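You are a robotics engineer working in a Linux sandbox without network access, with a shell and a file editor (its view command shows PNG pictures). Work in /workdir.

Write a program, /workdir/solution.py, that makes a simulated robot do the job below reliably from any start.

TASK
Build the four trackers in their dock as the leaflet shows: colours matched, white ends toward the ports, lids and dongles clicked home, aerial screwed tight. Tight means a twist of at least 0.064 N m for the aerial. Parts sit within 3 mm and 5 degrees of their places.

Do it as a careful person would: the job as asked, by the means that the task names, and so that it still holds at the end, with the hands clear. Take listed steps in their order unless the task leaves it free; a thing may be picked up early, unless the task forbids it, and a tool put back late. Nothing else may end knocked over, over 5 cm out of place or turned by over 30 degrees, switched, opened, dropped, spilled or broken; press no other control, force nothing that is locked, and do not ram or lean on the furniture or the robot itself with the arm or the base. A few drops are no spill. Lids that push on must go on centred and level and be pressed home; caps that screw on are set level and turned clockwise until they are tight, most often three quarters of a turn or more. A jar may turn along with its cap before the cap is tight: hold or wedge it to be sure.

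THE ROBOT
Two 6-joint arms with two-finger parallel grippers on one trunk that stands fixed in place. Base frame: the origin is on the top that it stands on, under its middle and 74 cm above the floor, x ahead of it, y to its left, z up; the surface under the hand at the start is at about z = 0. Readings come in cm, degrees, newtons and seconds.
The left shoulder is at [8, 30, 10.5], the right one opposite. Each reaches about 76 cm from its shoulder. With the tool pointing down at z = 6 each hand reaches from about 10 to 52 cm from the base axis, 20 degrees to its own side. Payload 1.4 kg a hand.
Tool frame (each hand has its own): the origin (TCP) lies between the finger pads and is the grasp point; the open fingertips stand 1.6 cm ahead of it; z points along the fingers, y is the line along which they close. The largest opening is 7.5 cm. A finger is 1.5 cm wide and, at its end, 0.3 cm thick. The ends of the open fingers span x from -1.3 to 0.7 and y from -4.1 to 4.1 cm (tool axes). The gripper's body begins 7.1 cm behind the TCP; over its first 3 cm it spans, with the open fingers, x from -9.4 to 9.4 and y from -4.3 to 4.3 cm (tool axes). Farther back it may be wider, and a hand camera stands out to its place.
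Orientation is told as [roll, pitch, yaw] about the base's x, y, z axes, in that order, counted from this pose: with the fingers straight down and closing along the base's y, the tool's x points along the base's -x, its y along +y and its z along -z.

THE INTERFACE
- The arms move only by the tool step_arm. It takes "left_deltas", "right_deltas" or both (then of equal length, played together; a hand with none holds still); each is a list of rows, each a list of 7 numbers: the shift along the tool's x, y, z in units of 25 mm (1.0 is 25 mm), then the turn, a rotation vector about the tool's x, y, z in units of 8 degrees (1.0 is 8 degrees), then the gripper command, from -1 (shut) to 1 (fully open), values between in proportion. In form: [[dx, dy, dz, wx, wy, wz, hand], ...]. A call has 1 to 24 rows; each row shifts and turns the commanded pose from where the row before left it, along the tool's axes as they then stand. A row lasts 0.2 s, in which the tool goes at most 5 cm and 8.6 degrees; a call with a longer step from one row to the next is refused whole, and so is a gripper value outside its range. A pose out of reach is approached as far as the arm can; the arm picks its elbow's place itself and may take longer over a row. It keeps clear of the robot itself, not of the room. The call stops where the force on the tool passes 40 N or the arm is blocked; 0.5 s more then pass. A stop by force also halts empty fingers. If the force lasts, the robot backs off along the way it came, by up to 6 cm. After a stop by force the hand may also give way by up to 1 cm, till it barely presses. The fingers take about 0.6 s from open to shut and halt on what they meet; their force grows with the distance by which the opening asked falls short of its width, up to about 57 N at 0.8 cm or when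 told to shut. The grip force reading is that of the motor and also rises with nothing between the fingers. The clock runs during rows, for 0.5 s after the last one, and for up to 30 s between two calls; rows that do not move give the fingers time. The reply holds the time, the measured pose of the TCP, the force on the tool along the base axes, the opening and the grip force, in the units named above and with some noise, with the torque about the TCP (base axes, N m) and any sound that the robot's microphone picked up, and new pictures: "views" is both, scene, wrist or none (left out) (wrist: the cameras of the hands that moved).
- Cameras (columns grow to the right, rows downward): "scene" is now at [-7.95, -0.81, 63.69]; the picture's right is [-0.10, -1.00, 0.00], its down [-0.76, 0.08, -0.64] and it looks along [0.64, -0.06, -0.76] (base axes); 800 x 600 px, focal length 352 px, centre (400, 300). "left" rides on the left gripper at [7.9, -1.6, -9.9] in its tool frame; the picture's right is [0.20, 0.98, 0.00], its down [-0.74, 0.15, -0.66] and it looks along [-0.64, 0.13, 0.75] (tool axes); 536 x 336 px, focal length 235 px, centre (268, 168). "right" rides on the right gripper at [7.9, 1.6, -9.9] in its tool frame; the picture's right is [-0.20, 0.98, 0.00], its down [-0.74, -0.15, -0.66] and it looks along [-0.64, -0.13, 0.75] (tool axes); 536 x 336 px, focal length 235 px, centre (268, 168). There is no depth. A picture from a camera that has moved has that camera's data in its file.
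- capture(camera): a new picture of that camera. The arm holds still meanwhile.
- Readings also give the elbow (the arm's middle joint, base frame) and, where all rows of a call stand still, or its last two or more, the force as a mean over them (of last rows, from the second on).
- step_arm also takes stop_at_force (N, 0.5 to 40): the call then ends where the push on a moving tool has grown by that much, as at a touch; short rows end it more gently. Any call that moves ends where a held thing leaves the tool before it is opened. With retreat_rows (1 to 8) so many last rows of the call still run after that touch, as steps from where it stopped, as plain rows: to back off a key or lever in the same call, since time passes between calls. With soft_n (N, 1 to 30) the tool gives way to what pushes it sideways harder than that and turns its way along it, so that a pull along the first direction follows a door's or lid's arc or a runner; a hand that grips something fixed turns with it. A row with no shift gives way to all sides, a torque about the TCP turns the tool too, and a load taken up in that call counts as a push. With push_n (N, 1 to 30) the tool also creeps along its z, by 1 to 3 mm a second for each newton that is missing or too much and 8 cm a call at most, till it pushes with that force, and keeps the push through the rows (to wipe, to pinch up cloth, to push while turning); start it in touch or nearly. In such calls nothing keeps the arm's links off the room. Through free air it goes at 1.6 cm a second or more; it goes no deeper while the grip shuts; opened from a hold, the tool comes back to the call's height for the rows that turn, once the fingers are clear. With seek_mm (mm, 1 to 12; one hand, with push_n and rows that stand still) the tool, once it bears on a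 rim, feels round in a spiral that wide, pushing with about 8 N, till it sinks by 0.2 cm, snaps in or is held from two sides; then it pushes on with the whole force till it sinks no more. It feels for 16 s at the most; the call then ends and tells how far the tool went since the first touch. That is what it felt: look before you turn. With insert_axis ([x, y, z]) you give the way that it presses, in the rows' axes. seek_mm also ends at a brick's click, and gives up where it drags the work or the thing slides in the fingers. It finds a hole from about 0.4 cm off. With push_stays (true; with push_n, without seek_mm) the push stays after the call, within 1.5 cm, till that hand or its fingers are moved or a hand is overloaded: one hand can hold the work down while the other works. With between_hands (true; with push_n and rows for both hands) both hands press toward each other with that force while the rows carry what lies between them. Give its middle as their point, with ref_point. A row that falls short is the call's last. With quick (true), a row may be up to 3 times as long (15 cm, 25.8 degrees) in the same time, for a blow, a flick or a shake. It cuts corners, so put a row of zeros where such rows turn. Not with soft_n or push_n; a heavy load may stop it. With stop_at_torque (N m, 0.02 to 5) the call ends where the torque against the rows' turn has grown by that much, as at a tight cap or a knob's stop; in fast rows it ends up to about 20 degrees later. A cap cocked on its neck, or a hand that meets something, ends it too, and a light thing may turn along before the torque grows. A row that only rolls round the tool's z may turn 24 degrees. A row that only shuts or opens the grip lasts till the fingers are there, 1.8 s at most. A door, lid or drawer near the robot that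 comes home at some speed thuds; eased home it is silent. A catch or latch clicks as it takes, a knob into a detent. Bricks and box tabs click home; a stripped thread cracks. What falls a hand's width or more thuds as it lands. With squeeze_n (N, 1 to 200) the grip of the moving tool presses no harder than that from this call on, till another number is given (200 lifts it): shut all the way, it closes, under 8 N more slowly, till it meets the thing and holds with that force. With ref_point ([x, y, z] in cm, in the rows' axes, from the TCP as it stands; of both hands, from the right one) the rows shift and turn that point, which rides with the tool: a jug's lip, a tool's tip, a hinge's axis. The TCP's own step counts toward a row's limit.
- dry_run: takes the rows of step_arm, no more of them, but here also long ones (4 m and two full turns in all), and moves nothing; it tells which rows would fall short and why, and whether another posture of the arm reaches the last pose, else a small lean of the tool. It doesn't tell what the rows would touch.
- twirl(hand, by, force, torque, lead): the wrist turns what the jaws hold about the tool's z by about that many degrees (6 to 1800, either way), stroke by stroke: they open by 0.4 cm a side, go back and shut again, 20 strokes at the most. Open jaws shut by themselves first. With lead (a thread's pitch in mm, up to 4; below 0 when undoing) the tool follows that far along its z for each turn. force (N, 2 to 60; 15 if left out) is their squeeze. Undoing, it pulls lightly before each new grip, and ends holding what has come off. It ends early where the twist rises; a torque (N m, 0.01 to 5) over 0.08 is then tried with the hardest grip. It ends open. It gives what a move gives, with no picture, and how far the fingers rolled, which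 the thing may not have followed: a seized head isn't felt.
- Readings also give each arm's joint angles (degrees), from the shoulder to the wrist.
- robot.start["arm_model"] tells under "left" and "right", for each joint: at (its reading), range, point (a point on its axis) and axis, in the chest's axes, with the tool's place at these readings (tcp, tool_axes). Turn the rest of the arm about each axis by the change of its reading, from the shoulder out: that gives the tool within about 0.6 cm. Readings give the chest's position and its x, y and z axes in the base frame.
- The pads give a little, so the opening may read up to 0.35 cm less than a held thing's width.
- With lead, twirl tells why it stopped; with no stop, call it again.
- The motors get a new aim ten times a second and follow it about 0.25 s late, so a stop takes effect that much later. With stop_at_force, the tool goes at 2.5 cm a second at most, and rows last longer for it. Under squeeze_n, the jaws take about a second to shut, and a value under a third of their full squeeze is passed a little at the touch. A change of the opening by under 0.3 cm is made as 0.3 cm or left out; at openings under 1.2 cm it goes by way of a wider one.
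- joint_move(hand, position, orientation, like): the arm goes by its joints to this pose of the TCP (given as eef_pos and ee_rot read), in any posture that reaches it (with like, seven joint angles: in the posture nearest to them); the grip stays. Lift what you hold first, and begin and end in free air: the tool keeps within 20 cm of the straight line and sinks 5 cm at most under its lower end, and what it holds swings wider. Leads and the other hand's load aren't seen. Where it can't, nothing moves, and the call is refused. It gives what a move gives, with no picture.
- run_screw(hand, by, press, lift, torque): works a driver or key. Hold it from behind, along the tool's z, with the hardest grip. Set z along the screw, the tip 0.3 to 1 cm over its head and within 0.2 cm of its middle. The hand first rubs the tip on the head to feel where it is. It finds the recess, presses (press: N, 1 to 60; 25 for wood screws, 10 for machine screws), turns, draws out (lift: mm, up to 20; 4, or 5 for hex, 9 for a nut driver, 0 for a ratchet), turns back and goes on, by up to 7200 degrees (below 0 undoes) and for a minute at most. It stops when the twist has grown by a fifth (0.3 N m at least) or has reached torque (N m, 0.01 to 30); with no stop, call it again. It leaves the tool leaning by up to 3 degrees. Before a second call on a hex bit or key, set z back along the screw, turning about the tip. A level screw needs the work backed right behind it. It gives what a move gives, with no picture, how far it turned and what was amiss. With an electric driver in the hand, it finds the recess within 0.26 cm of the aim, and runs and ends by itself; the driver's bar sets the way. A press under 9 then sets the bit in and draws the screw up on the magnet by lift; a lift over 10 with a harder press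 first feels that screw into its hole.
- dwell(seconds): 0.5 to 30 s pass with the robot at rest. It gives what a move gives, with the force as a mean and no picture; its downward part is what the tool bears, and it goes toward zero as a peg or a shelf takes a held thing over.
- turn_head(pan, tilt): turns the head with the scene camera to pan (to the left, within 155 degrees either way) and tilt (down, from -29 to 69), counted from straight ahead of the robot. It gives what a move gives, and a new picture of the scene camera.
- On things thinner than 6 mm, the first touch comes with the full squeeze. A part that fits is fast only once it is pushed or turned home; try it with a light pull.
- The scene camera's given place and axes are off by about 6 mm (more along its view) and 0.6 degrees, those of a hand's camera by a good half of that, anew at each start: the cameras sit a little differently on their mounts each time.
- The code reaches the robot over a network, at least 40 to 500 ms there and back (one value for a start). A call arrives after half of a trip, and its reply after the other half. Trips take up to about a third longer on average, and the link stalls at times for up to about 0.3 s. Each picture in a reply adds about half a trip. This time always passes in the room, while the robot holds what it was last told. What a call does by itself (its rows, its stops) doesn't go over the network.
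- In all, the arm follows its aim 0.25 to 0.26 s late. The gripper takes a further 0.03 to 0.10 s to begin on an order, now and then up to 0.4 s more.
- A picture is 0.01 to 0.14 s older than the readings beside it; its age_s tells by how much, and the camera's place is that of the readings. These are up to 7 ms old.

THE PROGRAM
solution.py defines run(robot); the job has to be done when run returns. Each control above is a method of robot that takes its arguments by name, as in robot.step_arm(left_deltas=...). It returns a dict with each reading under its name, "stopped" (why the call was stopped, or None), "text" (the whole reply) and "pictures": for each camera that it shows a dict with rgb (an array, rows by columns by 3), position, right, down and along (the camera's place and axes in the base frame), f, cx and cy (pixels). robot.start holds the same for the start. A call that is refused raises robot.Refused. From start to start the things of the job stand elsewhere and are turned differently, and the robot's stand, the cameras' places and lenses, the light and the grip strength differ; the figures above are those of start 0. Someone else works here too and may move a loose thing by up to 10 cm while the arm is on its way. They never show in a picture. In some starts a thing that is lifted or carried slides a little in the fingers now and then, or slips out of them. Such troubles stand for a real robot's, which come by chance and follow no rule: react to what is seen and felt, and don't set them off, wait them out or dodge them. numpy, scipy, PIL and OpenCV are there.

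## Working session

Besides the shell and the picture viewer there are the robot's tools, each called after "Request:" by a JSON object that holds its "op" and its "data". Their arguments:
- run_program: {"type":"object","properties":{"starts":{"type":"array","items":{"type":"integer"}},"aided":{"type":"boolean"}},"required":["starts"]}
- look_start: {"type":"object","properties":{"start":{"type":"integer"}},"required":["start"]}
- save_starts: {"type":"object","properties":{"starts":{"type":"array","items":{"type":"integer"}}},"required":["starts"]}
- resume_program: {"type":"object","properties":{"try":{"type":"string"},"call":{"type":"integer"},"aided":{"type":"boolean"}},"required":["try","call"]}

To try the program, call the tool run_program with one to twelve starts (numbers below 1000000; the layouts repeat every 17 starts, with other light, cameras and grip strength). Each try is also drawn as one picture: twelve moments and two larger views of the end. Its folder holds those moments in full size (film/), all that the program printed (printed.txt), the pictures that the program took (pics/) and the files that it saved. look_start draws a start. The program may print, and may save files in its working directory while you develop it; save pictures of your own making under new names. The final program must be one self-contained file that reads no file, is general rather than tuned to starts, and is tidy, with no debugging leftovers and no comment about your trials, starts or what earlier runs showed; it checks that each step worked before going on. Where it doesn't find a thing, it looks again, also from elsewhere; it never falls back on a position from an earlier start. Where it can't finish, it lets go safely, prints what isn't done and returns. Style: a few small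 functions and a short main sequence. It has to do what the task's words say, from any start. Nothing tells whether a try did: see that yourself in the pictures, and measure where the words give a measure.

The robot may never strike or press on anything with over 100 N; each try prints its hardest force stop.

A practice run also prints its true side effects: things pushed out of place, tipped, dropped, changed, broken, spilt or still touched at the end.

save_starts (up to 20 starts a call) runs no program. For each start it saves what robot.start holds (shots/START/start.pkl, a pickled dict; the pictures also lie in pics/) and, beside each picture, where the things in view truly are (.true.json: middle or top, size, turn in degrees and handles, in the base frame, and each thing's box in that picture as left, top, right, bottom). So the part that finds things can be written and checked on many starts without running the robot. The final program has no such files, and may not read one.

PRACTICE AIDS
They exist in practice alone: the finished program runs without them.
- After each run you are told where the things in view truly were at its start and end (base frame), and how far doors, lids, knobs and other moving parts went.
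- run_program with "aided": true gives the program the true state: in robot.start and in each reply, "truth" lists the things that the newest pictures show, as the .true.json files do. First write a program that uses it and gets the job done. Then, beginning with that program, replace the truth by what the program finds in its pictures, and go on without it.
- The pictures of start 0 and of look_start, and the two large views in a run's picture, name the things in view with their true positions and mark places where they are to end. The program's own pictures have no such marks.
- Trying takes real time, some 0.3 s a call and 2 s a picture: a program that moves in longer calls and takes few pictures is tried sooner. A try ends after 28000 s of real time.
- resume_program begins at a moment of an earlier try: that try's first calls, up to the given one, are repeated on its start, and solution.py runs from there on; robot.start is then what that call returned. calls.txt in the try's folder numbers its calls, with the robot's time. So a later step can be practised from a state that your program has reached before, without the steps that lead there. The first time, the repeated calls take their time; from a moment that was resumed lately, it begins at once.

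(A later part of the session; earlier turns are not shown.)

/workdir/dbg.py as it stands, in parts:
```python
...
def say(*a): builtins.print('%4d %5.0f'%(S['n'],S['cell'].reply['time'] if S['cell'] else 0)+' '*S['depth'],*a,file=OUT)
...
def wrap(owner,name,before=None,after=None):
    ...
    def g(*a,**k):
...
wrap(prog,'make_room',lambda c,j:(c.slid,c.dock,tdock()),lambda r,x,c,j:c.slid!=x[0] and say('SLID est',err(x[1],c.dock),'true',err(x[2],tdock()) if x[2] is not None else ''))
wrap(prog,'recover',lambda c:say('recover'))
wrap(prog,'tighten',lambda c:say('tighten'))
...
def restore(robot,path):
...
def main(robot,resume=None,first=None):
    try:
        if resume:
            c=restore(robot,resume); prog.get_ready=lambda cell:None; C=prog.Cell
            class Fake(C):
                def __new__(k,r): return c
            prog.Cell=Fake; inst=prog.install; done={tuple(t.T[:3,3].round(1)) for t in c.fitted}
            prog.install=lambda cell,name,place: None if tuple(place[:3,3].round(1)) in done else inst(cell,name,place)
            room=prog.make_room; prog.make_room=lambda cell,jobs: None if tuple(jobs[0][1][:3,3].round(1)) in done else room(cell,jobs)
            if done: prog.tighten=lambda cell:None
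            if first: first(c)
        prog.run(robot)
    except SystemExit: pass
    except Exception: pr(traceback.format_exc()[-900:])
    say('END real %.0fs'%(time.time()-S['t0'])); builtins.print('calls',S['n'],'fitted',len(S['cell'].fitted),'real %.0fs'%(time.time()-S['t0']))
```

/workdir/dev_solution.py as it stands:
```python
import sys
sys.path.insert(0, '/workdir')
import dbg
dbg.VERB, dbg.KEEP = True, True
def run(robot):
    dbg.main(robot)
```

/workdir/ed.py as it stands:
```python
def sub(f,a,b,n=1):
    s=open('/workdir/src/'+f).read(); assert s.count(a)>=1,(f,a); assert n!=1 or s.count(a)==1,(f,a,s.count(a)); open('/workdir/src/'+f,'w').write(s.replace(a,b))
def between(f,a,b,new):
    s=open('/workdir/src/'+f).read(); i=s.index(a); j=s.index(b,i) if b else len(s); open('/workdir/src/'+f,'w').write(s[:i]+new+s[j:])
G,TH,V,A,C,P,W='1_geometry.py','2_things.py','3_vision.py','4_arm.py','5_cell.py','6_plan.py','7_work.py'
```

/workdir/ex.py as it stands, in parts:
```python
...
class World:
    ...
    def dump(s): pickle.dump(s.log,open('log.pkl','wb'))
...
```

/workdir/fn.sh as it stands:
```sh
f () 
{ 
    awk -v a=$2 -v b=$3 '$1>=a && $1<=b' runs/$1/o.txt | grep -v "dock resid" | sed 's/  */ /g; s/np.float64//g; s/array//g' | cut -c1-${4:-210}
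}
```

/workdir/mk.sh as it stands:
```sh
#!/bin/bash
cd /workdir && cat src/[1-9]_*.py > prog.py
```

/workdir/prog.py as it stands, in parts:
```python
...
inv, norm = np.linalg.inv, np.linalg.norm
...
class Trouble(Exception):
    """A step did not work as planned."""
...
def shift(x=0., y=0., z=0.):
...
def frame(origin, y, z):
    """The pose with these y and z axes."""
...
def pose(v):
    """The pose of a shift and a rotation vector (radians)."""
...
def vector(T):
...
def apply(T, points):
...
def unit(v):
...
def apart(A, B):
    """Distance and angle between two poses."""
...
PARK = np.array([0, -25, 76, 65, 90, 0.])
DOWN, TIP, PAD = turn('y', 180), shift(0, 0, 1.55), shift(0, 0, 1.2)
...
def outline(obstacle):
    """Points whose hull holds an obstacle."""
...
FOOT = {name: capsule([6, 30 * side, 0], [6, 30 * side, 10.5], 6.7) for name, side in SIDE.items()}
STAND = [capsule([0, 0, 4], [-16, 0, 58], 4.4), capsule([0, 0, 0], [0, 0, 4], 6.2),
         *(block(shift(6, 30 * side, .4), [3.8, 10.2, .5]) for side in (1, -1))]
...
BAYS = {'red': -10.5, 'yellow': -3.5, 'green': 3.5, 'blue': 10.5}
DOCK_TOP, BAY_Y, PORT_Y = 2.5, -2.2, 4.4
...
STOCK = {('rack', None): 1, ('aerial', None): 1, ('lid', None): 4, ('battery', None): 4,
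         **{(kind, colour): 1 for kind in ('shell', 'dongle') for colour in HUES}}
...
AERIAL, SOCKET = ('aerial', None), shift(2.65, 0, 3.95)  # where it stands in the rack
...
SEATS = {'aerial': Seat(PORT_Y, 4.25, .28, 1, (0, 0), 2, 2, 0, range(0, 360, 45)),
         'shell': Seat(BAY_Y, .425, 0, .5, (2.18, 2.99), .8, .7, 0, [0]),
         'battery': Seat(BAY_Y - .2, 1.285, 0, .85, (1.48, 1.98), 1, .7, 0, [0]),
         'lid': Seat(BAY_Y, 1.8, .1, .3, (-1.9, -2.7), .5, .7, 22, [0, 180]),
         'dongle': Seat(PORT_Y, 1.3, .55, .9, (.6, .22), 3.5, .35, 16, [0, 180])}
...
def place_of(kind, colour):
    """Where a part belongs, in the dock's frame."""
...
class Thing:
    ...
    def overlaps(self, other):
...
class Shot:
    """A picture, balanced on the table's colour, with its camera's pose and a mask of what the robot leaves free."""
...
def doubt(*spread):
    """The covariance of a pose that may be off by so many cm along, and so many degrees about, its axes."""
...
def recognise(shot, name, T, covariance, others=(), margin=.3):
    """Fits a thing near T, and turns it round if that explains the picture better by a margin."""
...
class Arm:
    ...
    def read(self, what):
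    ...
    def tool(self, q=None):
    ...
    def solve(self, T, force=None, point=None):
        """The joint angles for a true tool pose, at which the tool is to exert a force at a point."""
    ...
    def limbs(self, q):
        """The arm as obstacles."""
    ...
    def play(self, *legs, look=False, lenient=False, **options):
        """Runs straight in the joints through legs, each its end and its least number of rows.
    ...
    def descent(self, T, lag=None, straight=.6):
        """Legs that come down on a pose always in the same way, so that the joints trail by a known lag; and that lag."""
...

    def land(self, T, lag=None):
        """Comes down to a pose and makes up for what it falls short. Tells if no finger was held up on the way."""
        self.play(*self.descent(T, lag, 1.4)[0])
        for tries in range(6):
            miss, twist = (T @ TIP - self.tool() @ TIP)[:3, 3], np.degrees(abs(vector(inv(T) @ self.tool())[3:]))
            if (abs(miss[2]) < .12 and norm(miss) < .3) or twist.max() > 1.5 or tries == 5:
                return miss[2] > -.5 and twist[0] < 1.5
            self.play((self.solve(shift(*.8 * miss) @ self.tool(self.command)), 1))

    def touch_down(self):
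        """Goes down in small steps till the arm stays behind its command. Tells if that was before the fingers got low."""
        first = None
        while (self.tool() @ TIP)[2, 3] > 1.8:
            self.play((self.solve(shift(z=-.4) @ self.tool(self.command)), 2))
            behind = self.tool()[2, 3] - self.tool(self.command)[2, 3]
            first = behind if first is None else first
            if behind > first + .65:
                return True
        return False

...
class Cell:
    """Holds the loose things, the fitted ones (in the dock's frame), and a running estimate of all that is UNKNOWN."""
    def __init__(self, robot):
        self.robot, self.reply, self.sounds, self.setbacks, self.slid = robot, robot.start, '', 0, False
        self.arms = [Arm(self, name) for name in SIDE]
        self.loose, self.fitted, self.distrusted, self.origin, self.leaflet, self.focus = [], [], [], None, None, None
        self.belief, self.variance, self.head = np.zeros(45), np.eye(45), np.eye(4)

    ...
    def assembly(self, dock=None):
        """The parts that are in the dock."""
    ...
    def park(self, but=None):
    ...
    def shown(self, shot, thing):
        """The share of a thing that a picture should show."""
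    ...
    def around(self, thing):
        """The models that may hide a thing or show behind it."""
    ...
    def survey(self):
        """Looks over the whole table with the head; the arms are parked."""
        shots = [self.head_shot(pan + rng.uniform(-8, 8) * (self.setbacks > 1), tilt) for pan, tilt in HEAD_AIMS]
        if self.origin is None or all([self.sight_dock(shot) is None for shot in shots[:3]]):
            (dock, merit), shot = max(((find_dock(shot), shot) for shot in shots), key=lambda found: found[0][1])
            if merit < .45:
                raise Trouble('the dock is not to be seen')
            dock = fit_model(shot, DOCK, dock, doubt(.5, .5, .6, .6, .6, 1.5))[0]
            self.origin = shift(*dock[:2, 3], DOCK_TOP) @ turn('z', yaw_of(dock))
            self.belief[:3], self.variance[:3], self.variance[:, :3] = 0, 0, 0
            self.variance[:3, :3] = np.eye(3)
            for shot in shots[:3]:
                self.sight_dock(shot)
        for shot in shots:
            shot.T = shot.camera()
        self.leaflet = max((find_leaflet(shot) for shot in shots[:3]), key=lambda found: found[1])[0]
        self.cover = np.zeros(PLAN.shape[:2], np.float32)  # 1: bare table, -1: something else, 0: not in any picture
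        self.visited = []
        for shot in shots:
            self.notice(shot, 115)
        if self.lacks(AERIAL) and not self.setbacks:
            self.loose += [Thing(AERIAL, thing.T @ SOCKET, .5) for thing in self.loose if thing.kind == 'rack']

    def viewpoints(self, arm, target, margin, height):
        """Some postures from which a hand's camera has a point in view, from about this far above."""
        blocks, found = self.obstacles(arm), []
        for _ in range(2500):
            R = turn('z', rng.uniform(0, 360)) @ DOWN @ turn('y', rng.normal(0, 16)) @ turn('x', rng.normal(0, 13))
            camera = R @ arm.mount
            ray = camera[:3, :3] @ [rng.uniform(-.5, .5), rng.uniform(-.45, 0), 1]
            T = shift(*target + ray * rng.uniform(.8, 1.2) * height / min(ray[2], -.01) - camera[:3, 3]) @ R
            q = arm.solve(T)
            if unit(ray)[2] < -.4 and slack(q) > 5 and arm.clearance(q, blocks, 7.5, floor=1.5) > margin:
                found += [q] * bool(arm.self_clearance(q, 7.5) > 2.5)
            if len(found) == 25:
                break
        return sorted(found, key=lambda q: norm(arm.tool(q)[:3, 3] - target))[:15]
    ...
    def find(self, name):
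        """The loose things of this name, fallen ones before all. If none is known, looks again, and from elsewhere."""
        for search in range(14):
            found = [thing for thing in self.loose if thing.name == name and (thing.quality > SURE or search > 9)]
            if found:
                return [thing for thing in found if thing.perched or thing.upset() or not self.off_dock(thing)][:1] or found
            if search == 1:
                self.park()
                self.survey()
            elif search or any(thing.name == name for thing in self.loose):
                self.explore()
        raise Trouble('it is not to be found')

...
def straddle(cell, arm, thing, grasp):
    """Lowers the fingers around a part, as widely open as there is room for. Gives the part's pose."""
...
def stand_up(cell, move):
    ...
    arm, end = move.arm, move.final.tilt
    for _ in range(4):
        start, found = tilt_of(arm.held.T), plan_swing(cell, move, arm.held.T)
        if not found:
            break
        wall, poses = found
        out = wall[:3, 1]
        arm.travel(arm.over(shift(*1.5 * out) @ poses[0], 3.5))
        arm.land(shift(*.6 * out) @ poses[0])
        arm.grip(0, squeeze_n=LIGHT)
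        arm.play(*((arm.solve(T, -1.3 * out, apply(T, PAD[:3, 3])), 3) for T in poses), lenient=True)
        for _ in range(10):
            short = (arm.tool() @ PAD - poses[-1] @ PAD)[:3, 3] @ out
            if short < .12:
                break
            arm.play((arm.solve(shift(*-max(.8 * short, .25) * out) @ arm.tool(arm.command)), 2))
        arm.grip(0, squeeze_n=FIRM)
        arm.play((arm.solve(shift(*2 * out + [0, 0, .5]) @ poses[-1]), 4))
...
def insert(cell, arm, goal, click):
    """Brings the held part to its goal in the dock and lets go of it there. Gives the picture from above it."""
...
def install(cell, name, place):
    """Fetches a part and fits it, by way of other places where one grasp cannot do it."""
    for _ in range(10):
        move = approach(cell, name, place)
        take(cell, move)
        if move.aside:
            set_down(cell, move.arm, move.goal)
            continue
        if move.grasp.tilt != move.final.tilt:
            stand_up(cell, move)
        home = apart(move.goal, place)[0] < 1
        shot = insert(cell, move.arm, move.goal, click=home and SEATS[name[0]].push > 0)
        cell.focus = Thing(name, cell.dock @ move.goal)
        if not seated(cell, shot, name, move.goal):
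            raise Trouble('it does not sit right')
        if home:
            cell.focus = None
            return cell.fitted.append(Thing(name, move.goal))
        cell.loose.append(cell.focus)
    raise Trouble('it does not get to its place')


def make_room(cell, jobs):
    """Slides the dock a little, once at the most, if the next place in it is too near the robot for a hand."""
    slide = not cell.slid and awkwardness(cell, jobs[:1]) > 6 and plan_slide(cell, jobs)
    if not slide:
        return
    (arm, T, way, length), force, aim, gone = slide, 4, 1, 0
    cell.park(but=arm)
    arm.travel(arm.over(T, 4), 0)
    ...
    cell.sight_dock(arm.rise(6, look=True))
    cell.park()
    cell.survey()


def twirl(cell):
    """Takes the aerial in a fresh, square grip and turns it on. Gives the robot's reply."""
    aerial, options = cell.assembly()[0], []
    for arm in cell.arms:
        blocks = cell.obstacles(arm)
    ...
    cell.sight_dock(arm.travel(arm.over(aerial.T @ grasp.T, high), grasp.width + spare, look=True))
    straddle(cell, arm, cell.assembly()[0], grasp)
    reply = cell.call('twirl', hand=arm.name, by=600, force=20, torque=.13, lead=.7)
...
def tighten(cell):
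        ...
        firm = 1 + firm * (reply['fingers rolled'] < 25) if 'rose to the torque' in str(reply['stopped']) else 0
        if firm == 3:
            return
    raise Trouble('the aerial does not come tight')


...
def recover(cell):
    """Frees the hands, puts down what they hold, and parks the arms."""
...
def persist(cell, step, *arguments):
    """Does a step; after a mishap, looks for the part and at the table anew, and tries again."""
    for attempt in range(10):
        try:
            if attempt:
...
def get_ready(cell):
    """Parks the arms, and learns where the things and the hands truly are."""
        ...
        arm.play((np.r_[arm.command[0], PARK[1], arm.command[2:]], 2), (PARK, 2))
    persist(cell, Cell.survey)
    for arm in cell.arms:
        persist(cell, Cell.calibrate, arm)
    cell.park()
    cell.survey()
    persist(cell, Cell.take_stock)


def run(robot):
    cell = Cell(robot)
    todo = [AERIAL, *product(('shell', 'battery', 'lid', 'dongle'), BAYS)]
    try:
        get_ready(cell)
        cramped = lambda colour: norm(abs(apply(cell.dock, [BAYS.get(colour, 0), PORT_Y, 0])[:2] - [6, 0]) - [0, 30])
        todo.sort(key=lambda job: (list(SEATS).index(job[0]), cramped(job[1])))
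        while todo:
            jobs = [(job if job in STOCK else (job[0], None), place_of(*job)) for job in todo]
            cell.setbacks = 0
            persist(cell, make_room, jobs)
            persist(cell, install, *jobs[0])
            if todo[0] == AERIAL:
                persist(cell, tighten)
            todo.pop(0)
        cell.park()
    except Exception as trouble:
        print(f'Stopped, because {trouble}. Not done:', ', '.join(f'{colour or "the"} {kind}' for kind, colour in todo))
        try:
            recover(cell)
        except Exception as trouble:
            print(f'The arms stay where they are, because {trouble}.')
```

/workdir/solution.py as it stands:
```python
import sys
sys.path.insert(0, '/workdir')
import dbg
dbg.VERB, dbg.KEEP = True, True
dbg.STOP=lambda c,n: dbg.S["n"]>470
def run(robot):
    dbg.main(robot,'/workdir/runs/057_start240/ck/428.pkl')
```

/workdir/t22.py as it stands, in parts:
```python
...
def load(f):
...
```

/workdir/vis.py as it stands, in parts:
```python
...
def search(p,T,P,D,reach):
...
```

```bash
cd /workdir; . ./fn.sh; f 058_start240 424 470 260
```

```text
 428 1234 === install ('dongle', 'red') -10.5 real 575s
 428 1234 plan 0.3s left ('dongle', 'red') [36.1 -7.4 0.7] q0.87 yaw 90 tilt 78 -8 cost 8.0 [-10.5 4.4] 
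 429 1238 notice im1 gone [] new []
 430 1240 straddle q0.76 mm [-0.2, 0.3, -0.0] deg [0.0, -0.1, 0.0] im2
 436 1248 land True 5 open 4.2 mm [-1.3, -1.4, -3.5] deg [0.4, 0.1, -0.1] z/cmd 4.0/0.7/1N -4.1/-2.5/2N -4.1/0.7/0N -3.1/4.0/0N 4.2/6.5/-0N 3.7/3.1/1N
 436 1248 straddle moved mm [-0.2, 0.3, -0.0] deg [0.0, -0.1, 0.0] true-est [-1.2, 6.0, -1.1] yaw -50/-50 tilt 90 landed mm [-1.3, -1.4, -3.5] deg [0.4, 0.1, -0.1]
 438 1250 took w 1.70 of 1.78 39.6
 442 1257 land False 2 open 0.0 mm [1.5, -4.6, 1.2] deg [1.9, 0.4, 0.4] z/cmd -1.2/-3.1/3N -0.9/-2.1/2N -0.6/-1.4/1N
 450 1269 touch True 4
 451 1270 gauge 0.79 mm [-0.1, -16.0, 22.5] deg [-84.5, 0.1, -0.1] true-est in dock [-1.5, 1.7, -0.2] tilt 2/2 im3 held [1.15 0.01 3.18] tilt -6
 453 1278 sight 0.92 mm [-0.0, -0.2, -0.0] deg [-0.2, 0.0, -0.0] true-est in dock [0.3, 0.3, 0.6] tilt 1/1 im4 
 454 1281 sight 0.92 mm [-0.1, 0.1, -0.0] deg [0.2, 0.0, -0.0] true-est in dock [-0.1, 0.8, 0.0] tilt 1/1 im5 
 455 1283 sight 0.92 mm [-0.0, 0.0, -0.0] deg [0.1, -0.0, -0.0] true-est in dock [0.6, -0.1, 0.4] tilt 1/0 im6 
 457 1295 feel_in True mm [0.4, -2.0, 6.3] deg [-0.4, -0.0, 0.0]
 458 1297 > step_arm None ['heard: snap'] {'left': [-0.4, -0.2, 12.2]}
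 459 1298 click True 1 mm [0.8, -1.4, -0.0] deg [-1.4, -0.0, 0.3]
 462 1302 INSPECT ('dongle', 'red') ok agreed 0.90 mm [0.1, -0.6, -0.6] deg [-0.1, 0.1, 0.4] TRUE off [-0.4, -0.5, -0.0] yaw 1 tilt 0 im7
 463 1306 END real 624s
```

```bash
cd /workdir; python3 - <<'EOF'
import glob,re,numpy as np,collections
R=[]
for d in sorted(glob.glob('runs/057*/o.txt')):
    for l in open(d):
        if '=== install' in l: kind=re.search(r"\('(\w+)'",l)[1]
        m=re.search(r' land (\w+) (\d) open ([\d.]+) mm \[(.*?)\] deg \[(.*?)\]',l)
        if m: R.append((kind,m[1],int(m[2]),float(m[3]),eval(m[4]),eval(m[5])))
for k in ('aerial','shell','battery','lid','dongle'):
  for op in (0,1):
    r=[x for x in R if x[0]==k and (x[3]>0)==op]
    if r: z=np.array([x[4][2] for x in r]); print(k,'open' if op else 'held',len(r),sorted(collections.Counter(x[2] for x in r).items()),'z<-2:',z[z<-2],'z>2',z[z>2],'False',sum(x[1]=='False' for x in r))
EOF
```

```text
aerial open 34 [(0, 22), (1, 10), (2, 1), (3, 1)] z<-2: [] z>2 [] False 0
shell open 27 [(0, 15), (1, 8), (3, 1), (4, 2), (5, 1)] z<-2: [] z>2 [] False 0
battery open 25 [(0, 15), (1, 4), (3, 1), (4, 1), (5, 4)] z<-2: [] z>2 [] False 0
lid open 27 [(0, 17), (1, 3), (2, 4), (3, 1), (4, 1), (5, 1)] z<-2: [] z>2 [] False 0
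dongle held 28 [(0, 12), (1, 5), (2, 1), (4, 6), (5, 4)] z<-2: [-11.1  -2.6] z>2 [] False 1
dongle open 38 [(0, 18), (1, 10), (4, 3), (5, 7)] z<-2: [-13.7  -2.1  -5.2  -4.8  -2.7  -2.8  -2.1] z>2 [] False 3
```

```bash
cd /workdir; cat > e.py <<'EOF'
from ed import *
between(A,'    def land(','    def touch_down','''    def land(self, T, lag=None):
        """Comes down to a pose and makes up for what it falls short. Tells if the fingers got there and nothing twists them."""
        self.play(*self.descent(T, lag, 1.4)[0])
        leeway = .45 if (T @ TIP)[2, 3] < .65 else .12  # right over the table, the fingers cannot get too low
        for tries in range(6):
            miss, twist = (T @ TIP - self.tool() @ TIP)[:3, 3], np.degrees(abs(vector(inv(T) @ self.tool())[3:]))
            if (-.12 < miss[2] < leeway and norm(miss[:2]) < .3) or twist.max() > 1.5 or tries == 5:
                return miss[2] > -.25 and twist[0] < 1.5
            miss[2] *= miss[2] < 0 or miss[2] > leeway
            self.play((self.solve(shift(*.8 * miss) @ self.tool(self.command)), 1))

''')
sub(W,'''        arm.land(shift(*.6 * out) @ poses[0])
''','''        if not arm.land(shift(*.6 * out) @ poses[0]) and arm.tool()[2, 3] > poses[0][2, 3] + .8:
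            raise Trouble('it does not get down beside the dock')
''')
EOF
python3 e.py && ./mk.sh; ls runs/057_start241/pics | wc -l; ls runs/057_start241/pics | grep png | tr '\n' ' ' | cut -c1-1500; cat runs/057_start241/pics/033_scene.json 2>/dev/null | head -30; ls runs/057_start241/pics/*scene.json | tail -1 | xargs cat; cat tg.py | head -30
```

```text
534
000_left.png 000_right.png 000_scene.png 004_scene.png 005_scene.png 006_scene.png 007_scene.png 008_scene.png 009_left.png 011_left.png 013_left.png 014_left.png 016_left.png 017_left.png 024_right.png 027_right.png 028_right.png 030_right.png 031_right.png 033_right.png 036_scene.png 037_scene.png 038_scene.png 039_scene.png 040_scene.png 041_right.png 043_right.png 046_scene.png 047_scene.png 048_scene.png 049_scene.png 050_scene.png 051_right.png 053_right.png 054_right.png 057_left.png 061_right.png 062_right.png 065_right.png 066_right.png 070_left.png 074_right.png 075_right.png 079_left.png 082_left.png 085_right.png 087_right.png 088_right.png 091_scene.png 092_scene.png 093_scene.png 094_scene.png 095_scene.png 096_right.png 098_right.png 107_right.png 108_right.png 109_right.png 113_right.png 115_right.png 116_right.png 120_right.png 123_left.png 124_left.png 131_left.png 132_left.png 141_left.png 142_left.png 149_left.png 150_left.png 158_left.png 159_left.png 163_left.png 164_left.png 165_left.png 171_left.png 174_left.png 175_left.png 185_left.png 187_right.png 189_right.png 194_right.png 195_right.png 196_right.png 200_right.png 201_right.png 203_right.png 208_right.png 209_right.png 210_right.png 220_right.png 221_right.png 222_right.png 227_right.png 229_right.png 230_right.png 236_right.png 237_right.png 238_right.png 243_right.png 245_right.png 247_right.png 256_right.png 257_right.png 258_right.png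 263_right.png 266_right.png 267_right.png 276_right.png 27
{"position": [-16.56, 5.77, 61.37], "right": [0.9954, 0.096, 0.0], "down": [0.0895, -0.9281, -0.3614], "along": [-0.0347, 0.3597, -0.9324], "f": 362.9, "cx": 400.0, "cy": 300.0, "age_s": 0.112}import sys,pickle
from prog import *
import prog
from vis import save
np.set_printoptions(precision=2,suppress=True,linewidth=200)
def load(run,i):
    tag,d,k=pickle.load(open(f'/workdir/runs/{run}/sh/{i:03d}.pkl','rb')); s=Shot.__new__(Shot); s.__dict__.update(d)
    s.rgb=np.float32(s.rgb); s.free=np.float32(s.free); s.tone=tone(s.rgb); return tag,s,k
def show(s,items,sc=6,half=45):
    c=s.pixels(items[0][1][:3,3]); x0,y0=np.clip((c-half).astype(int),0,None)
    im=cv2.resize(np.uint8(np.clip(s.rgb*170*(.7+.3*s.free[...,None]),0,255))[y0:y0+2*half,x0:x0+2*half],None,fx=sc,fy=sc,interpolation=cv2.INTER_CUBIC)
    for m,T in items:
        for u,v in (s.pixels(expected_edges(s,m,T,[])[0])-[x0,y0]+.5)*sc-.5: cv2.circle(im,(int(round(u)),int(round(v))),2,(255,0,255),-1)
    return im
if __name__=='__main__':
    tag,s,k=load(sys.argv[1],int(sys.argv[2])); m=MODELS[k['name']]; D=k['dock']; oth=[(DOCK,D)]+[(MODELS[n],D@T) for n,T in k['fitted']]; ims=[]
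    for T,sp,pv in k['guesses']:
        F,a,_=fit_model(s,m,T,sp,oth,pv); print('%.0f -> %.0f agreed %.2f moved %.2f'%(tilt_of(inv(k['tool'])@T),tilt_of(inv(k['tool'])@F),a,apart(F,T)[0]),(inv(k['tool'])@F)[:3,3]); ims.append(show(s,[(m,F)],4))
    save(ims,'v/a.png',4)
```

```bash
cd /workdir; export OMP_NUM_THREADS=1; cat > t28.py <<'EOF'
import sys,os,json,glob,re; os.chdir('/workdir/v'); sys.path.insert(0,'/workdir')
import dbg; from dbg import *
from PIL import Image
class R: start=None
out=[]
for d in sorted(glob.glob('/workdir/runs/05[257]*/')):
    L=open(d+'o.txt').read().split('\n'); sv=[int(l.split()[0]) for l in L if re.search(r' survey \d',l)]
    P=sorted(glob.glob(d+'pics/*_scene.png'),key=lambda p:int(os.path.basename(p).split('_')[0]))[1:]
    for i,n in enumerate(sv):
        if not os.path.exists(d+'ck/%d.pkl'%n) or len(P)<5*i+5: continue
        c=restore(R,d+'ck/%d.pkl'%n)
        if len(c.fitted)<1 or i<2: continue
        shots=[]
        for p in P[5*i:5*i+5]:
            pic=json.load(open(p[:-3]+'json')); pic['rgb']=np.array(Image.open(p).convert('RGB'))
            given=pose(vector(frame(pic['position'], unit(np.array(pic['down'])), unit(np.array(pic['along'])))))
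            shots.append(Shot(pic,lambda g=given:g@c.head,[outline(b) for b in STAND+list(FOOT.values())+[l for a in c.arms for l in a.limbs(PARK)]]))
        todo=[AERIAL,*product(('shell','battery','lid','dongle'),BAYS)]; jobs=[Thing(j if j in STOCK else (j[0],None),place_of(*j)) for j in todo]
        isin=lambda t:any(norm(t.T[:3,3]-u.T[:3,3])<.1 for u in c.fitted)
        for t in jobs:
            above=[u for u in jobs if norm(u.T[:2,3]-t.T[:2,3])<1 and u.T[2,3]>t.T[2,3] and isin(u)]
            below=[u for u in jobs if norm(u.T[:2,3]-t.T[:2,3])<1 and u.T[2,3]<t.T[2,3] and not isin(u)]
            if above or below: continue
            th=Thing(t.name,c.dock@t.T); res=[]
            for s in shots:
                if c.shown(s,th)>.5:
                    r=recognise(s,th.name,th.T,doubt(.2,.2,.15,2,2,2),c.around(th),9); res.append((r.quality*(apart(r.T,th.T)[0]<.5),c.shown(s,th)))
            out.append((d[14:-1],n,t.name,isin(t),max(res,default=(-1,0))))
pickle.dump(out,open('/workdir/v/audit.pkl','wb'))
for k in SEATS:
    for f in (True,False): print(k,f,np.sort([o[4][0] for o in out if o[2][0]==k and o[3]==f]).round(2))
print([o for o in out if o[3] and o[4][0]<.4])
EOF
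time python3 t28.py
```

```text
aerial True [0.89 0.89 0.91 0.91 0.91 0.91 0.92 0.92 0.92 0.92 0.93 0.93 0.93 0.93 0.93 0.93 0.93 0.93 0.94 0.94 0.94 0.94 0.94 0.94 0.94 0.94 0.95 0.95 0.95 0.96 0.96 0.96 0.97 0.97 0.97 0.97 0.98 0.98 0.98
 0.99 0.99 0.99 0.99]
aerial False []
shell True [0.81 0.81 0.84 0.84 0.85 0.88 0.9  0.9  0.9  0.9  0.91 0.91 0.92 0.92 0.92 0.92 0.95 0.96 0.96 0.96 0.96 0.96 0.96 0.97 0.97]
shell False [0.   0.   0.   0.   0.   0.   0.   0.   0.   0.04 0.04 0.04 0.05 0.05 0.06 0.06 0.07 0.07]
battery True [0.89 0.9  0.93 0.94 0.94 0.94 0.94 0.94 0.94 0.95 0.95 0.95 0.95 0.95 0.97 0.97 0.98]
battery False [0.   0.   0.   0.   0.   0.   0.   0.   0.   0.   0.   0.   0.   0.   0.   0.   0.   0.   0.04 0.13 0.14 0.18 0.21 0.22 0.24]
lid True [0.2  0.9  0.92 0.92 0.92 0.92 0.92 0.93 0.93 0.93 0.93 0.93 0.93 0.94 0.94 0.94 0.94 0.94 0.94 0.94 0.94 0.94 0.94 0.94 0.94 0.94 0.94 0.95 0.95 0.95 0.95 0.95 0.95 0.95 0.95 0.95 0.95 0.95 0.95
 0.95 0.96 0.96 0.96 0.96 0.96 0.96 0.96 0.96 0.96 0.97 0.97 0.97 0.97 0.97 0.97 0.97 0.97 0.97 0.97 0.97 0.97 0.97 0.97 0.97 0.98 0.98 0.98 0.98 0.98 0.98 0.98 0.98 0.98 0.98 0.98 0.98 0.98 0.98
 0.98 0.98 0.98 0.98 0.98 0.98 0.98 0.98 0.98 0.98 0.99 0.99 0.99 0.99 0.99 0.99 0.99 0.99 0.99 0.99 0.99 0.99 0.99 0.99 0.99 0.99 0.99 0.99 0.99 0.99 0.99 1.   1.   1.  ]
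lid False [0.   0.   0.   0.   0.11 0.11 0.11 0.12 0.12 0.14 0.17 0.18 0.18 0.19 0.26 0.27 0.35]
dongle True [0.81 0.83 0.84 0.86 0.86 0.87 0.88 0.88 0.9  0.9  0.91 0.91 0.92 0.92 0.93 0.93 0.94 0.94 0.94 0.94 0.94 0.95 0.96 0.96 0.97 0.97 0.97 0.97 0.97 0.97 0.97 0.98 0.98 0.98 0.98 0.98 0.98 0.98 0.98
 0.98 0.98 0.98 0.98 0.98 0.98 0.99 0.99 0.99 0.99 0.99 0.99 0.99 0.99 0.99 0.99 1.  ]
dongle False [0.   0.   0.   0.   0.   0.   0.   0.   0.   0.   0.   0.   0.   0.   0.   0.   0.   0.   0.   0.   0.   0.   0.   0.03 0.03 0.03 0.03 0.03 0.03 0.03 0.03 0.03 0.03 0.03 0.03 0.04 0.04 0.04 0.04
 0.04 0.04 0.04 0.04 0.04 0.04 0.04 0.04 0.04 0.04 0.04 0.04 0.04 0.04 0.04 0.04 0.04 0.04 0.04 0.04 0.04 0.05 0.05 0.05 0.05 0.05 0.05 0.06 0.06 0.06 0.06 0.07 0.07 0.08 0.08 0.08 0.08 0.08 0.09
 0.09 0.09 0.09 0.09 0.09 0.09 0.09 0.1  0.1  0.1  0.11 0.11 0.11 0.11 0.11 0.11 0.11 0.11 0.12 0.12 0.12 0.12 0.12 0.13 0.14 0.14 0.14 0.15 0.15 0.15 0.15 0.15 0.16 0.16 0.16 0.16 0.17 0.17]
[('057_start241', 510, ('lid', None), True, (np.float64(0.2046574550001608), np.float64(1.0)))]
real	4m22.193s
user	4m21.882s
sys	0m1.065s
```

```bash
cd /workdir; cat > e.py <<'EOF'
from ed import *
sub(C,'''"""Looks over the whole table with the head; the arms are parked."""''','''"""Parks the arms and looks over the whole table with the head. Gives the pictures."""
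        self.park()''')
sub(C,'''if thing.kind == 'rack']

''','''if thing.kind == 'rack']
        return shots

    def audit(self):
        """Strikes off the fitted parts that are not in their places, judging each stack from its top."""
        shots = self.survey()
        for part in self.fitted[::-1]:
            if not any(part.overlaps(other) and other.T[2, 3] > part.T[2, 3] for other in self.fitted):
                thing = Thing(part.name, self.dock @ part.T)
                seen = [recognise(shot, thing.name, thing.T, doubt(.2, .2, .15, 2, 2, 2), self.around(thing), margin=9)
                        for shot in shots if self.shown(shot, thing) > .75]
                if seen and not any(found.quality > .45 and apart(found.T, thing.T)[0] < .5 for found in seen):
                    self.fitted.remove(part)

''')
sub(C,'''                self.park()
                self.survey()
''','''                self.survey()
''')
sub(W,'''    cell.park()
    cell.survey()


def twirl''','''    cell.survey()


def twirl''')
sub(W,'''                    cell.focus = None
                    cell.park()
''','''                    cell.focus = None
''')
sub(W,'''    aerial, options = cell.assembly()[0], []
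''','''    aerial, options = Thing(AERIAL, cell.dock @ place_of(*AERIAL)), []
''')
sub(W,'straddle(cell, arm, cell.assembly()[0], grasp)','straddle(cell, arm, Thing(AERIAL, cell.dock @ place_of(*AERIAL)), grasp)')
sub(W,'''        if firm == 3:
            return
''','''        if firm == 3:
            cell.tight = True
            return
''')
sub(W,'''    for attempt in range(10):
        try:''','''    cell.setbacks = 0
    for attempt in range(10):
        try:''')
sub(C,"""self.robot, self.reply, self.sounds, self.setbacks, self.slid = robot, robot.start, '', 0, False""",
"""self.robot, self.reply, self.sounds, self.setbacks, self.slid, self.tight = robot, robot.start, '', 0, False, False""")
between(W,'''    cell.park()
    cell.survey()
    persist(cell, Cell.take_stock)''',None,'''    persist(cell, Cell.survey)
    persist(cell, Cell.take_stock)


def pending(cell):
    """The parts that are still to be fitted, in the leaflet's order."""
    jobs = [AERIAL, *product(('shell', 'battery', 'lid', 'dongle'), BAYS)]
    return [job for job in jobs if all(apart(thing.T, place_of(*job))[0] > .1 for thing in cell.fitted)]


def build(cell):
    """Fits what is pending. Within a step, the bays nearest to an arm's base come first, while there is most room."""
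    room = lambda colour: norm(abs(apply(cell.dock, [BAYS.get(colour, 0), PORT_Y, 0])[:2] - [6, 0]) - [0, 30])
    todo = sorted(pending(cell), key=lambda job: (list(SEATS).index(job[0]), room(job[1])))
    jobs = [(job if job in STOCK else (job[0], None), place_of(*job)) for job in todo]
    for i, (name, place) in enumerate(jobs):
        persist(cell, make_room, jobs[i:])
        persist(cell, install, name, place)
        if name == AERIAL:
            persist(cell, tighten)


def run(robot):
    cell = Cell(robot)
    try:
        get_ready(cell)
        for _ in range(2):
            build(cell)
            persist(cell, Cell.audit)
            if not pending(cell):
                break
    except Exception as trouble:
        print(f'Stopped, because {trouble}.')
        try:
            recover(cell)
        except Exception as trouble:
            print(f'The arms stay where they are, because {trouble}.')
    left = [f'{colour or "the"} {kind}' for kind, colour in pending(cell)] + ['tightening the aerial'] * (not cell.tight)
    print('Not done: ' + ', '.join(left) if left else 'All four trackers are built.')
''')
EOF
python3 e.py && ./mk.sh; grep -n "setbacks" prog.py
python3 - <<'EOF'
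s=open('/workdir/dbg.py').read()
i=s.index("            prog.Cell=Fake; inst="); j=s.index("            if first: first(c)")
s=s[:i]+"            prog.Cell=Fake; c.tight=bool(c.fitted)\n"+s[j:]
s=s.replace("wrap(prog,'recover',","wrap(Cell,'audit',None,lambda r,x,c:say('AUDIT pending',pending(c)))\nwrap(prog,'recover',")
open('/workdir/dbg.py','w').write(s)
EOF
```

```text
1059:        self.robot, self.reply, self.sounds, self.setbacks, self.slid, self.tight = robot, robot.start, '', 0, False, False
1099:        return rng.uniform(0, 2 * self.setbacks)
1158:        fresh += find_things(view, fresh + [thing for thing in self.loose if thing.quality > SURE], self.setbacks > 0)
1197:        shots = [self.head_shot(pan + rng.uniform(-8, 8) * (self.setbacks > 1), tilt) for pan, tilt in HEAD_AIMS]
1215:        if self.lacks(AERIAL) and not self.setbacks:
1817:        cell.setbacks += 1
1935:    cell.setbacks = 0
1949:            cell.setbacks += 1
```

```bash
cd /workdir; cp dev_solution.py solution.py
```

```text
(no output)
```

Request:
{"op": "run_program", "data": {"starts": [243,244,246,247,248,249], "aided": true}}

```text
start 243: the program ran to its end; ended at 2319 s after 885 calls; force stops 0; side effects: none; picture: runs/059_start243/film.png
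truly, at the start (base frame, cm): charging dock middle [37.5, -19.6, 1.8], turned -77.0 degrees; red tracker shell middle [39.7, 4.2, 1.0], turned 9.0 degrees; battery middle [31.3, 4.4, 0.8], turned 60.0 degrees; yellow tracker shell middle [12.2, -12.8, 1.0], turned -174.0 degrees; battery middle [35.5, 17.9, 0.8], turned 158.0 degrees; green tracker shell middle [39.4, 29.0, 1.0], turned -16.0 degrees; battery middle [50.5, 21.9, 0.8], turned 28.0 degrees; blue tracker shell middle [9.5, 14.7, 1.0], turned -146.0 degrees; battery middle [13.9, -0.9, 0.8], turned -32.0 degrees; tracker lid middle [19.1, -43.4, 0.7], turned 84.0 degrees; red dongle middle [49.5, -64.8, 0.6], turned 75.0 degrees; tracker lid middle [28.2, -44.3, 0.7], turned -89.0 degrees; yellow dongle middle [38.9, -46.0, 0.6], turned -104.0 degrees; tracker lid middle [20.0, -22.7, 0.7], turned -119.0 degrees; green dongle middle [48.7, -51.0, 0.6], turned -106.0 degrees; tracker lid middle [8.9, -48.0, 0.7], turned -119.0 degrees
truly, at the end (base frame, cm): charging dock middle [37.5, -19.6, 1.8], turned -77.0 degrees; red tracker shell middle [33.0, -9.9, 3.0], turned -77.0 degrees; yellow tracker shell middle [34.5, -16.6, 3.0], turned -77.0 degrees; tracker lid middle [33.0, -9.9, 4.3], turned 103.0 degrees; tracker lid middle [34.5, -16.6, 4.3], turned -77.0 degrees; tracker lid middle [36.1, -23.5, 4.3], turned 103.0 degrees; green dongle middle [42.6, -22.0, 3.8], turned -77.0 degrees; tracker lid middle [37.7, -30.2, 4.3], turned -78.0 degrees; aerial middle [41.8, -18.6, 6.9], turned 53.0 degrees; leaflet middle [58.8, -21.1, 13.3], turned -91.0 degrees
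196 Trying again: it has slipped from the fingers.
443 Trying again: it does not stand up in the fingers.
515 Trying again: it does not go in.
631 Trying again: it does not go in.
659 Trying again: it has slipped from the fingers.
680 Trying again: it has slipped from the fingers.
831 Trying again: it has slipped from the fingers.
885 All four trackers are built.
calls 885 fitted 17 real 1578s

start 244: the program ran to its end; ended at 1355 s after 462 calls; force stops 0; side effects: none; picture: runs/059_start244/film.png
truly, at the start (base frame, cm): charging dock middle [32.5, -21.6, 1.8], turned -92.0 degrees; red tracker shell middle [19.3, -26.5, 1.0], turned 9.0 degrees; battery middle [21.4, -11.5, 0.8], turned 46.0 degrees; yellow tracker shell middle [30.8, 32.0, 1.0], turned -11.0 degrees; battery middle [16.8, 1.8, 0.8], turned -45.0 degrees; green tracker shell middle [48.2, 13.5, 1.0], turned -180.0 degrees; battery middle [31.9, 7.8, 0.8], turned -115.0 degrees; blue tracker shell middle [41.2, 1.6, 1.0], turned -102.0 degrees; battery middle [36.3, 15.8, 0.8], turned -67.0 degrees; tracker lid middle [33.9, -49.5, 0.7], turned 10.0 degrees; red dongle middle [31.4, -40.4, 0.6], turned 136.0 degrees; tracker lid middle [17.8, -42.9, 0.7], turned 82.0 degrees; yellow dongle middle [47.2, -24.5, 0.6], turned 76.0 degrees; tracker lid middle [46.3, -13.9, 0.7], turned -38.0 degrees; green dongle middle [50.8, -48.8, 0.6], turned 97.0 degrees; tracker lid middle [43.1, -41.6, 0.7], turned -39.0 degrees
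truly, at the end (base frame, cm): charging dock middle [32.5, -21.6, 1.8], turned -92.0 degrees; red tracker shell middle [30.6, -11.1, 3.0], turned -92.0 degrees; battery middle [30.3, -18.1, 3.8], turned -92.0 degrees; yellow tracker shell middle [30.5, -18.0, 3.0], turned -92.0 degrees; battery middle [29.7, -31.9, 3.8], turned -91.0 degrees; green tracker shell middle [30.2, -25.0, 3.0], turned -92.0 degrees; battery middle [30.0, -25.0, 3.8], turned -92.0 degrees; blue tracker shell middle [29.9, -32.0, 3.0], turned -92.0 degrees; battery middle [30.4, -11.1, 3.8], turned -91.0 degrees; tracker lid middle [29.9, -32.0, 4.3], turned -92.0 degrees; yellow dongle middle [37.0, -18.3, 3.8], turned -92.0 degrees; tracker lid middle [30.6, -11.1, 4.3], turned 88.0 degrees; tracker lid middle [30.2, -25.0, 4.3], turned -92.0 degrees
462 All four trackers are built.
calls 462 fitted 17 real 887s

start 246: the program ran to its end; ended at 1644 s after 571 calls; force stops 0; side effects: none; picture: runs/059_start246/film.png
truly, at the start (base frame, cm): charging dock middle [31.3, -23.3, 1.8], turned -91.0 degrees; red tracker shell middle [32.7, 1.2, 1.0], turned 90.0 degrees; battery middle [40.1, 17.0, 0.8], turned -153.0 degrees; yellow tracker shell middle [59.0, 14.0, 1.0], turned 158.0 degrees; battery middle [15.4, -24.3, 0.8], turned 138.0 degrees; green tracker shell middle [45.0, -26.9, 1.0], turned -72.0 degrees; battery middle [16.3, -4.8, 0.8], turned 56.0 degrees; blue tracker shell middle [32.7, 18.5, 1.0], turned -113.0 degrees; battery middle [43.6, -4.1, 0.8], turned 164.0 degrees; tracker lid middle [17.7, -32.7, 0.7], turned 106.0 degrees; red dongle middle [54.9, -53.9, 0.6], turned 12.0 degrees; yellow dongle middle [13.8, -43.9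, 0.6], turned -46.0 degrees; tracker lid middle [42.8, -35.8, 0.7], turned -177.0 degrees; green dongle middle [32.0, -57.7, 0.9], turned -43.0 degrees; tracker lid middle [20.9, -60.4, 0.7], turned 79.0 degrees; blue dongle middle [48.4, -52.5, 0.6], turned 60.0 degrees
truly, at the end (base frame, cm): charging dock middle [31.3, -23.3, 1.8], turned -91.0 degrees; red tracker shell middle [29.4, -12.8, 3.0], turned -91.0 degrees; battery middle [29.0, -19.8, 3.8], turned -91.0 degrees; yellow tracker shell middle [29.2, -19.7, 3.0], turned -91.0 degrees; battery middle [29.1, -12.9, 3.8], turned -91.0 degrees; green tracker shell middle [29.1, -26.8, 3.0], turned -91.0 degrees; battery middle [28.9, -26.8, 3.8], turned -91.0 degrees; tracker lid middle [28.9, -33.7, 4.3], turned 89.0 degrees; aerial middle [35.7, -23.4, 6.9], turned -92.0 degrees; leaflet middle [61.1, -18.6, 13.3], turned -87.0 degrees
178 Trying again: the right arm stopped: out of reach.
362 Trying again: it is never where it was seen.
571 All four trackers are built.
calls 571 fitted 17 real 1072s

start 247: the program ran to its end; ended at 1780 s after 631 calls; force stops 0; side effects: none; picture: runs/059_start247/film.png
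truly, at the start (base frame, cm): charging dock middle [25.3, -9.5, 1.8], turned -4.0 degrees; red tracker shell middle [43.9, 6.9, 1.0], turned 67.0 degrees; battery middle [26.4, 26.3, 0.8], turned -138.0 degrees; yellow tracker shell middle [17.4, 10.5, 1.0], turned -75.0 degrees; battery middle [38.3, 30.0, 0.8], turned -130.0 degrees; green tracker shell middle [57.9, 16.3, 1.0], turned -117.0 degrees; battery middle [42.6, 19.1, 0.8], turned 120.0 degrees; blue tracker shell middle [53.9, 26.3, 1.0], turned 164.0 degrees; battery middle [21.3, 35.5, 0.8], turned -94.0 degrees; tracker lid middle [45.8, -52.0, 0.7], turned -125.0 degrees; red dongle middle [46.5, -28.9, 0.6], turned 98.0 degrees; tracker lid middle [38.5, -29.4, 0.7], turned -22.0 degrees; yellow dongle middle [44.1, -40.5, 0.6], turned 30.0 degrees; tracker lid middle [46.0, -7.6, 0.7], turned -110.0 degrees; green dongle middle [26.4, -21.6, 0.6], turned -161.0 degrees; tracker lid middle [29.9, -29.1, 0.7], turned -84.0 degrees
truly, at the end (base frame, cm): charging dock middle [25.3, -9.5, 1.8], turned -4.0 degrees; red tracker shell middle [14.6, -10.9, 3.0], turned -4.0 degrees; yellow tracker shell middle [21.6, -11.4, 3.0], turned -4.0 degrees; green tracker shell middle [28.7, -11.9, 3.0], turned -4.0 degrees; blue tracker shell middle [35.6, -12.5, 3.0], turned -4.0 degrees; tracker lid middle [28.7, -11.9, 4.3], turned -4.0 degrees; red dongle middle [15.1, -4.4, 3.8], turned 176.0 degrees; tracker lid middle [14.6, -10.9, 4.3], turned -4.0 degrees; yellow dongle middle [22.1, -4.9, 3.8], turned 176.0 degrees; tracker lid middle [35.6, -12.5, 4.3], turned -4.0 degrees; green dongle middle [29.1, -5.3, 3.8], turned -4.0 degrees; tracker lid middle [21.6, -11.4, 4.3], turned 176.0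 degrees; blue dongle middle [36.0, -5.8, 3.8], turned -4.0 degrees; aerial middle [25.6, -5.1, 6.9], turned -32.0 degrees
91 Trying again: it has slipped from the fingers.
241 Trying again: it has slipped from the fingers.
275 Trying again: the dock is not where it was.
481 Trying again: it does not go in.
631 All four trackers are built.
calls 631 fitted 17 real 1223s

start 248: the program ran to its end; ended at 2016 s after 721 calls; force stops 0; side effects: none; picture: runs/059_start248/film.png
truly, at the start (base frame, cm): charging dock middle [35.5, -23.3, 1.8], turned -91.0 degrees; red tracker shell middle [12.9, -14.5, 1.0], turned 151.0 degrees; battery middle [33.6, 0.0, 0.8], turned 85.0 degrees; yellow tracker shell middle [23.0, -9.1, 1.0], turned 167.0 degrees; battery middle [50.4, 17.6, 0.8], turned -162.0 degrees; green tracker shell middle [40.4, 26.4, 1.0], turned -110.0 degrees; battery middle [21.0, 5.8, 0.8], turned -66.0 degrees; blue tracker shell middle [37.3, 8.8, 1.0], turned -107.0 degrees; battery middle [23.9, 14.9, 0.8], turned -148.0 degrees; tracker lid middle [47.1, -19.0, 0.7], turned 84.0 degrees; red dongle middle [39.4, -72.0, 0.6], turned -166.0 degrees; tracker lid middle [20.8, -36.0, 0.7], turned 0.0 degrees; yellow dongle middle [52.7, -56.9, 0.6], turned -28.0 degrees; tracker lid middle [20.7, -61.7, 0.7], turned -113.0 degrees; green dongle middle [28.1, -50.9, 0.6], turned -30.0 degrees; tracker lid middle [43.8, -47.8, 0.7], turned 129.0 degrees
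truly, at the end (base frame, cm): charging dock middle [36.0, -24.0, 1.8], turned -93.0 degrees; red tracker shell middle [34.4, -13.4, 3.0], turned -93.0 degrees; yellow tracker shell middle [34.0, -20.5, 3.0], turned -93.0 degrees; tracker lid middle [34.0, -20.5, 4.3], turned 87.0 degrees; red dongle middle [40.9, -13.8, 3.8], turned 86.0 degrees; tracker lid middle [33.3, -34.4, 4.3], turned -93.0 degrees; yellow dongle middle [40.6, -20.7, 3.8], turned -94.0 degrees; tracker lid middle [33.6, -27.4, 4.3], turned -93.0 degrees; tracker lid middle [34.4, -13.4, 4.3], turned 87.0 degrees; leaflet middle [61.9, -15.7, 13.3], turned -90.0 degrees
162 Trying again: it is not under the hand.
330 Trying again: it is never where it was seen.
365 Trying again: it is never where it was seen.
387 Trying again: it is never where it was seen.
417 Trying again: it is never where it was seen.
663 Trying again: it is not to be seen in the fingers.
721 All four trackers are built.
calls 721 fitted 17 real 1329s

start 249: the program ran to its end; ended at 1189 s after 436 calls; force stops 0; side effects: none; picture: runs/059_start249/film.png
truly, at the start (base frame, cm): charging dock middle [27.5, 25.0, 1.8], turned -5.0 degrees; red tracker shell middle [27.4, 4.9, 1.0], turned 19.0 degrees; yellow tracker shell middle [17.9, 54.0, 1.0], turned -128.0 degrees; battery middle [36.5, 40.6, 0.8], turned -55.0 degrees; green tracker shell middle [49.5, 54.4, 1.0], turned -63.0 degrees; battery middle [17.6, 69.0, 0.8], turned 61.0 degrees; blue tracker shell middle [27.8, 44.5, 1.0], turned 168.0 degrees; battery middle [32.1, 64.3, 0.8], turned 50.0 degrees; tracker lid middle [40.2, -9.2, 0.7], turned -72.0 degrees; red dongle middle [13.4, -13.7, 0.6], turned 138.0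 degrees; tracker lid middle [51.0, -30.4, 0.7], turned -4.0 degrees; yellow dongle middle [16.2, 6.6, 0.6], turned -14.0 degrees; tracker lid middle [44.4, 7.0, 0.7], turned 140.0 degrees; green dongle middle [18.1, -4.3, 0.6], turned -26.0 degrees; tracker lid middle [61.2, -16.3, 0.7], turned -102.0 degrees; blue dongle middle [11.2, 2.6, 0.6], turned -171.0 degrees
truly, at the end (base frame, cm): charging dock middle [27.5, 25.0, 1.8], turned -5.0 degrees; red tracker shell middle [16.9, 23.7, 3.0], turned -5.0 degrees; yellow tracker shell middle [23.9, 23.1, 3.0], turned -5.0 degrees; green tracker shell middle [30.9, 22.5, 3.0], turned -5.0 degrees; blue tracker shell middle [37.8, 21.8, 3.0], turned -5.0 degrees; tracker lid middle [23.9, 23.1, 4.3], turned -6.0 degrees; red dongle middle [17.5, 30.3, 3.8], turned -5.0 degrees; tracker lid middle [37.8, 21.8, 4.3], turned 175.0 degrees; yellow dongle middle [24.4, 29.7, 3.8], turned 176.0 degrees; tracker lid middle [16.9, 23.7, 4.3], turned -5.0 degrees; green dongle middle [31.4, 29.0, 3.8], turned -5.0 degrees; tracker lid middle [30.9, 22.5, 4.3], turned 175.0 degrees; blue dongle middle [38.4, 28.4, 3.8], turned -4.0 degrees; aerial middle [27.9, 29.4, 6.9], turned -140.0 degrees
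436 All four trackers are built.
calls 436 fitted 17 real 786s
```

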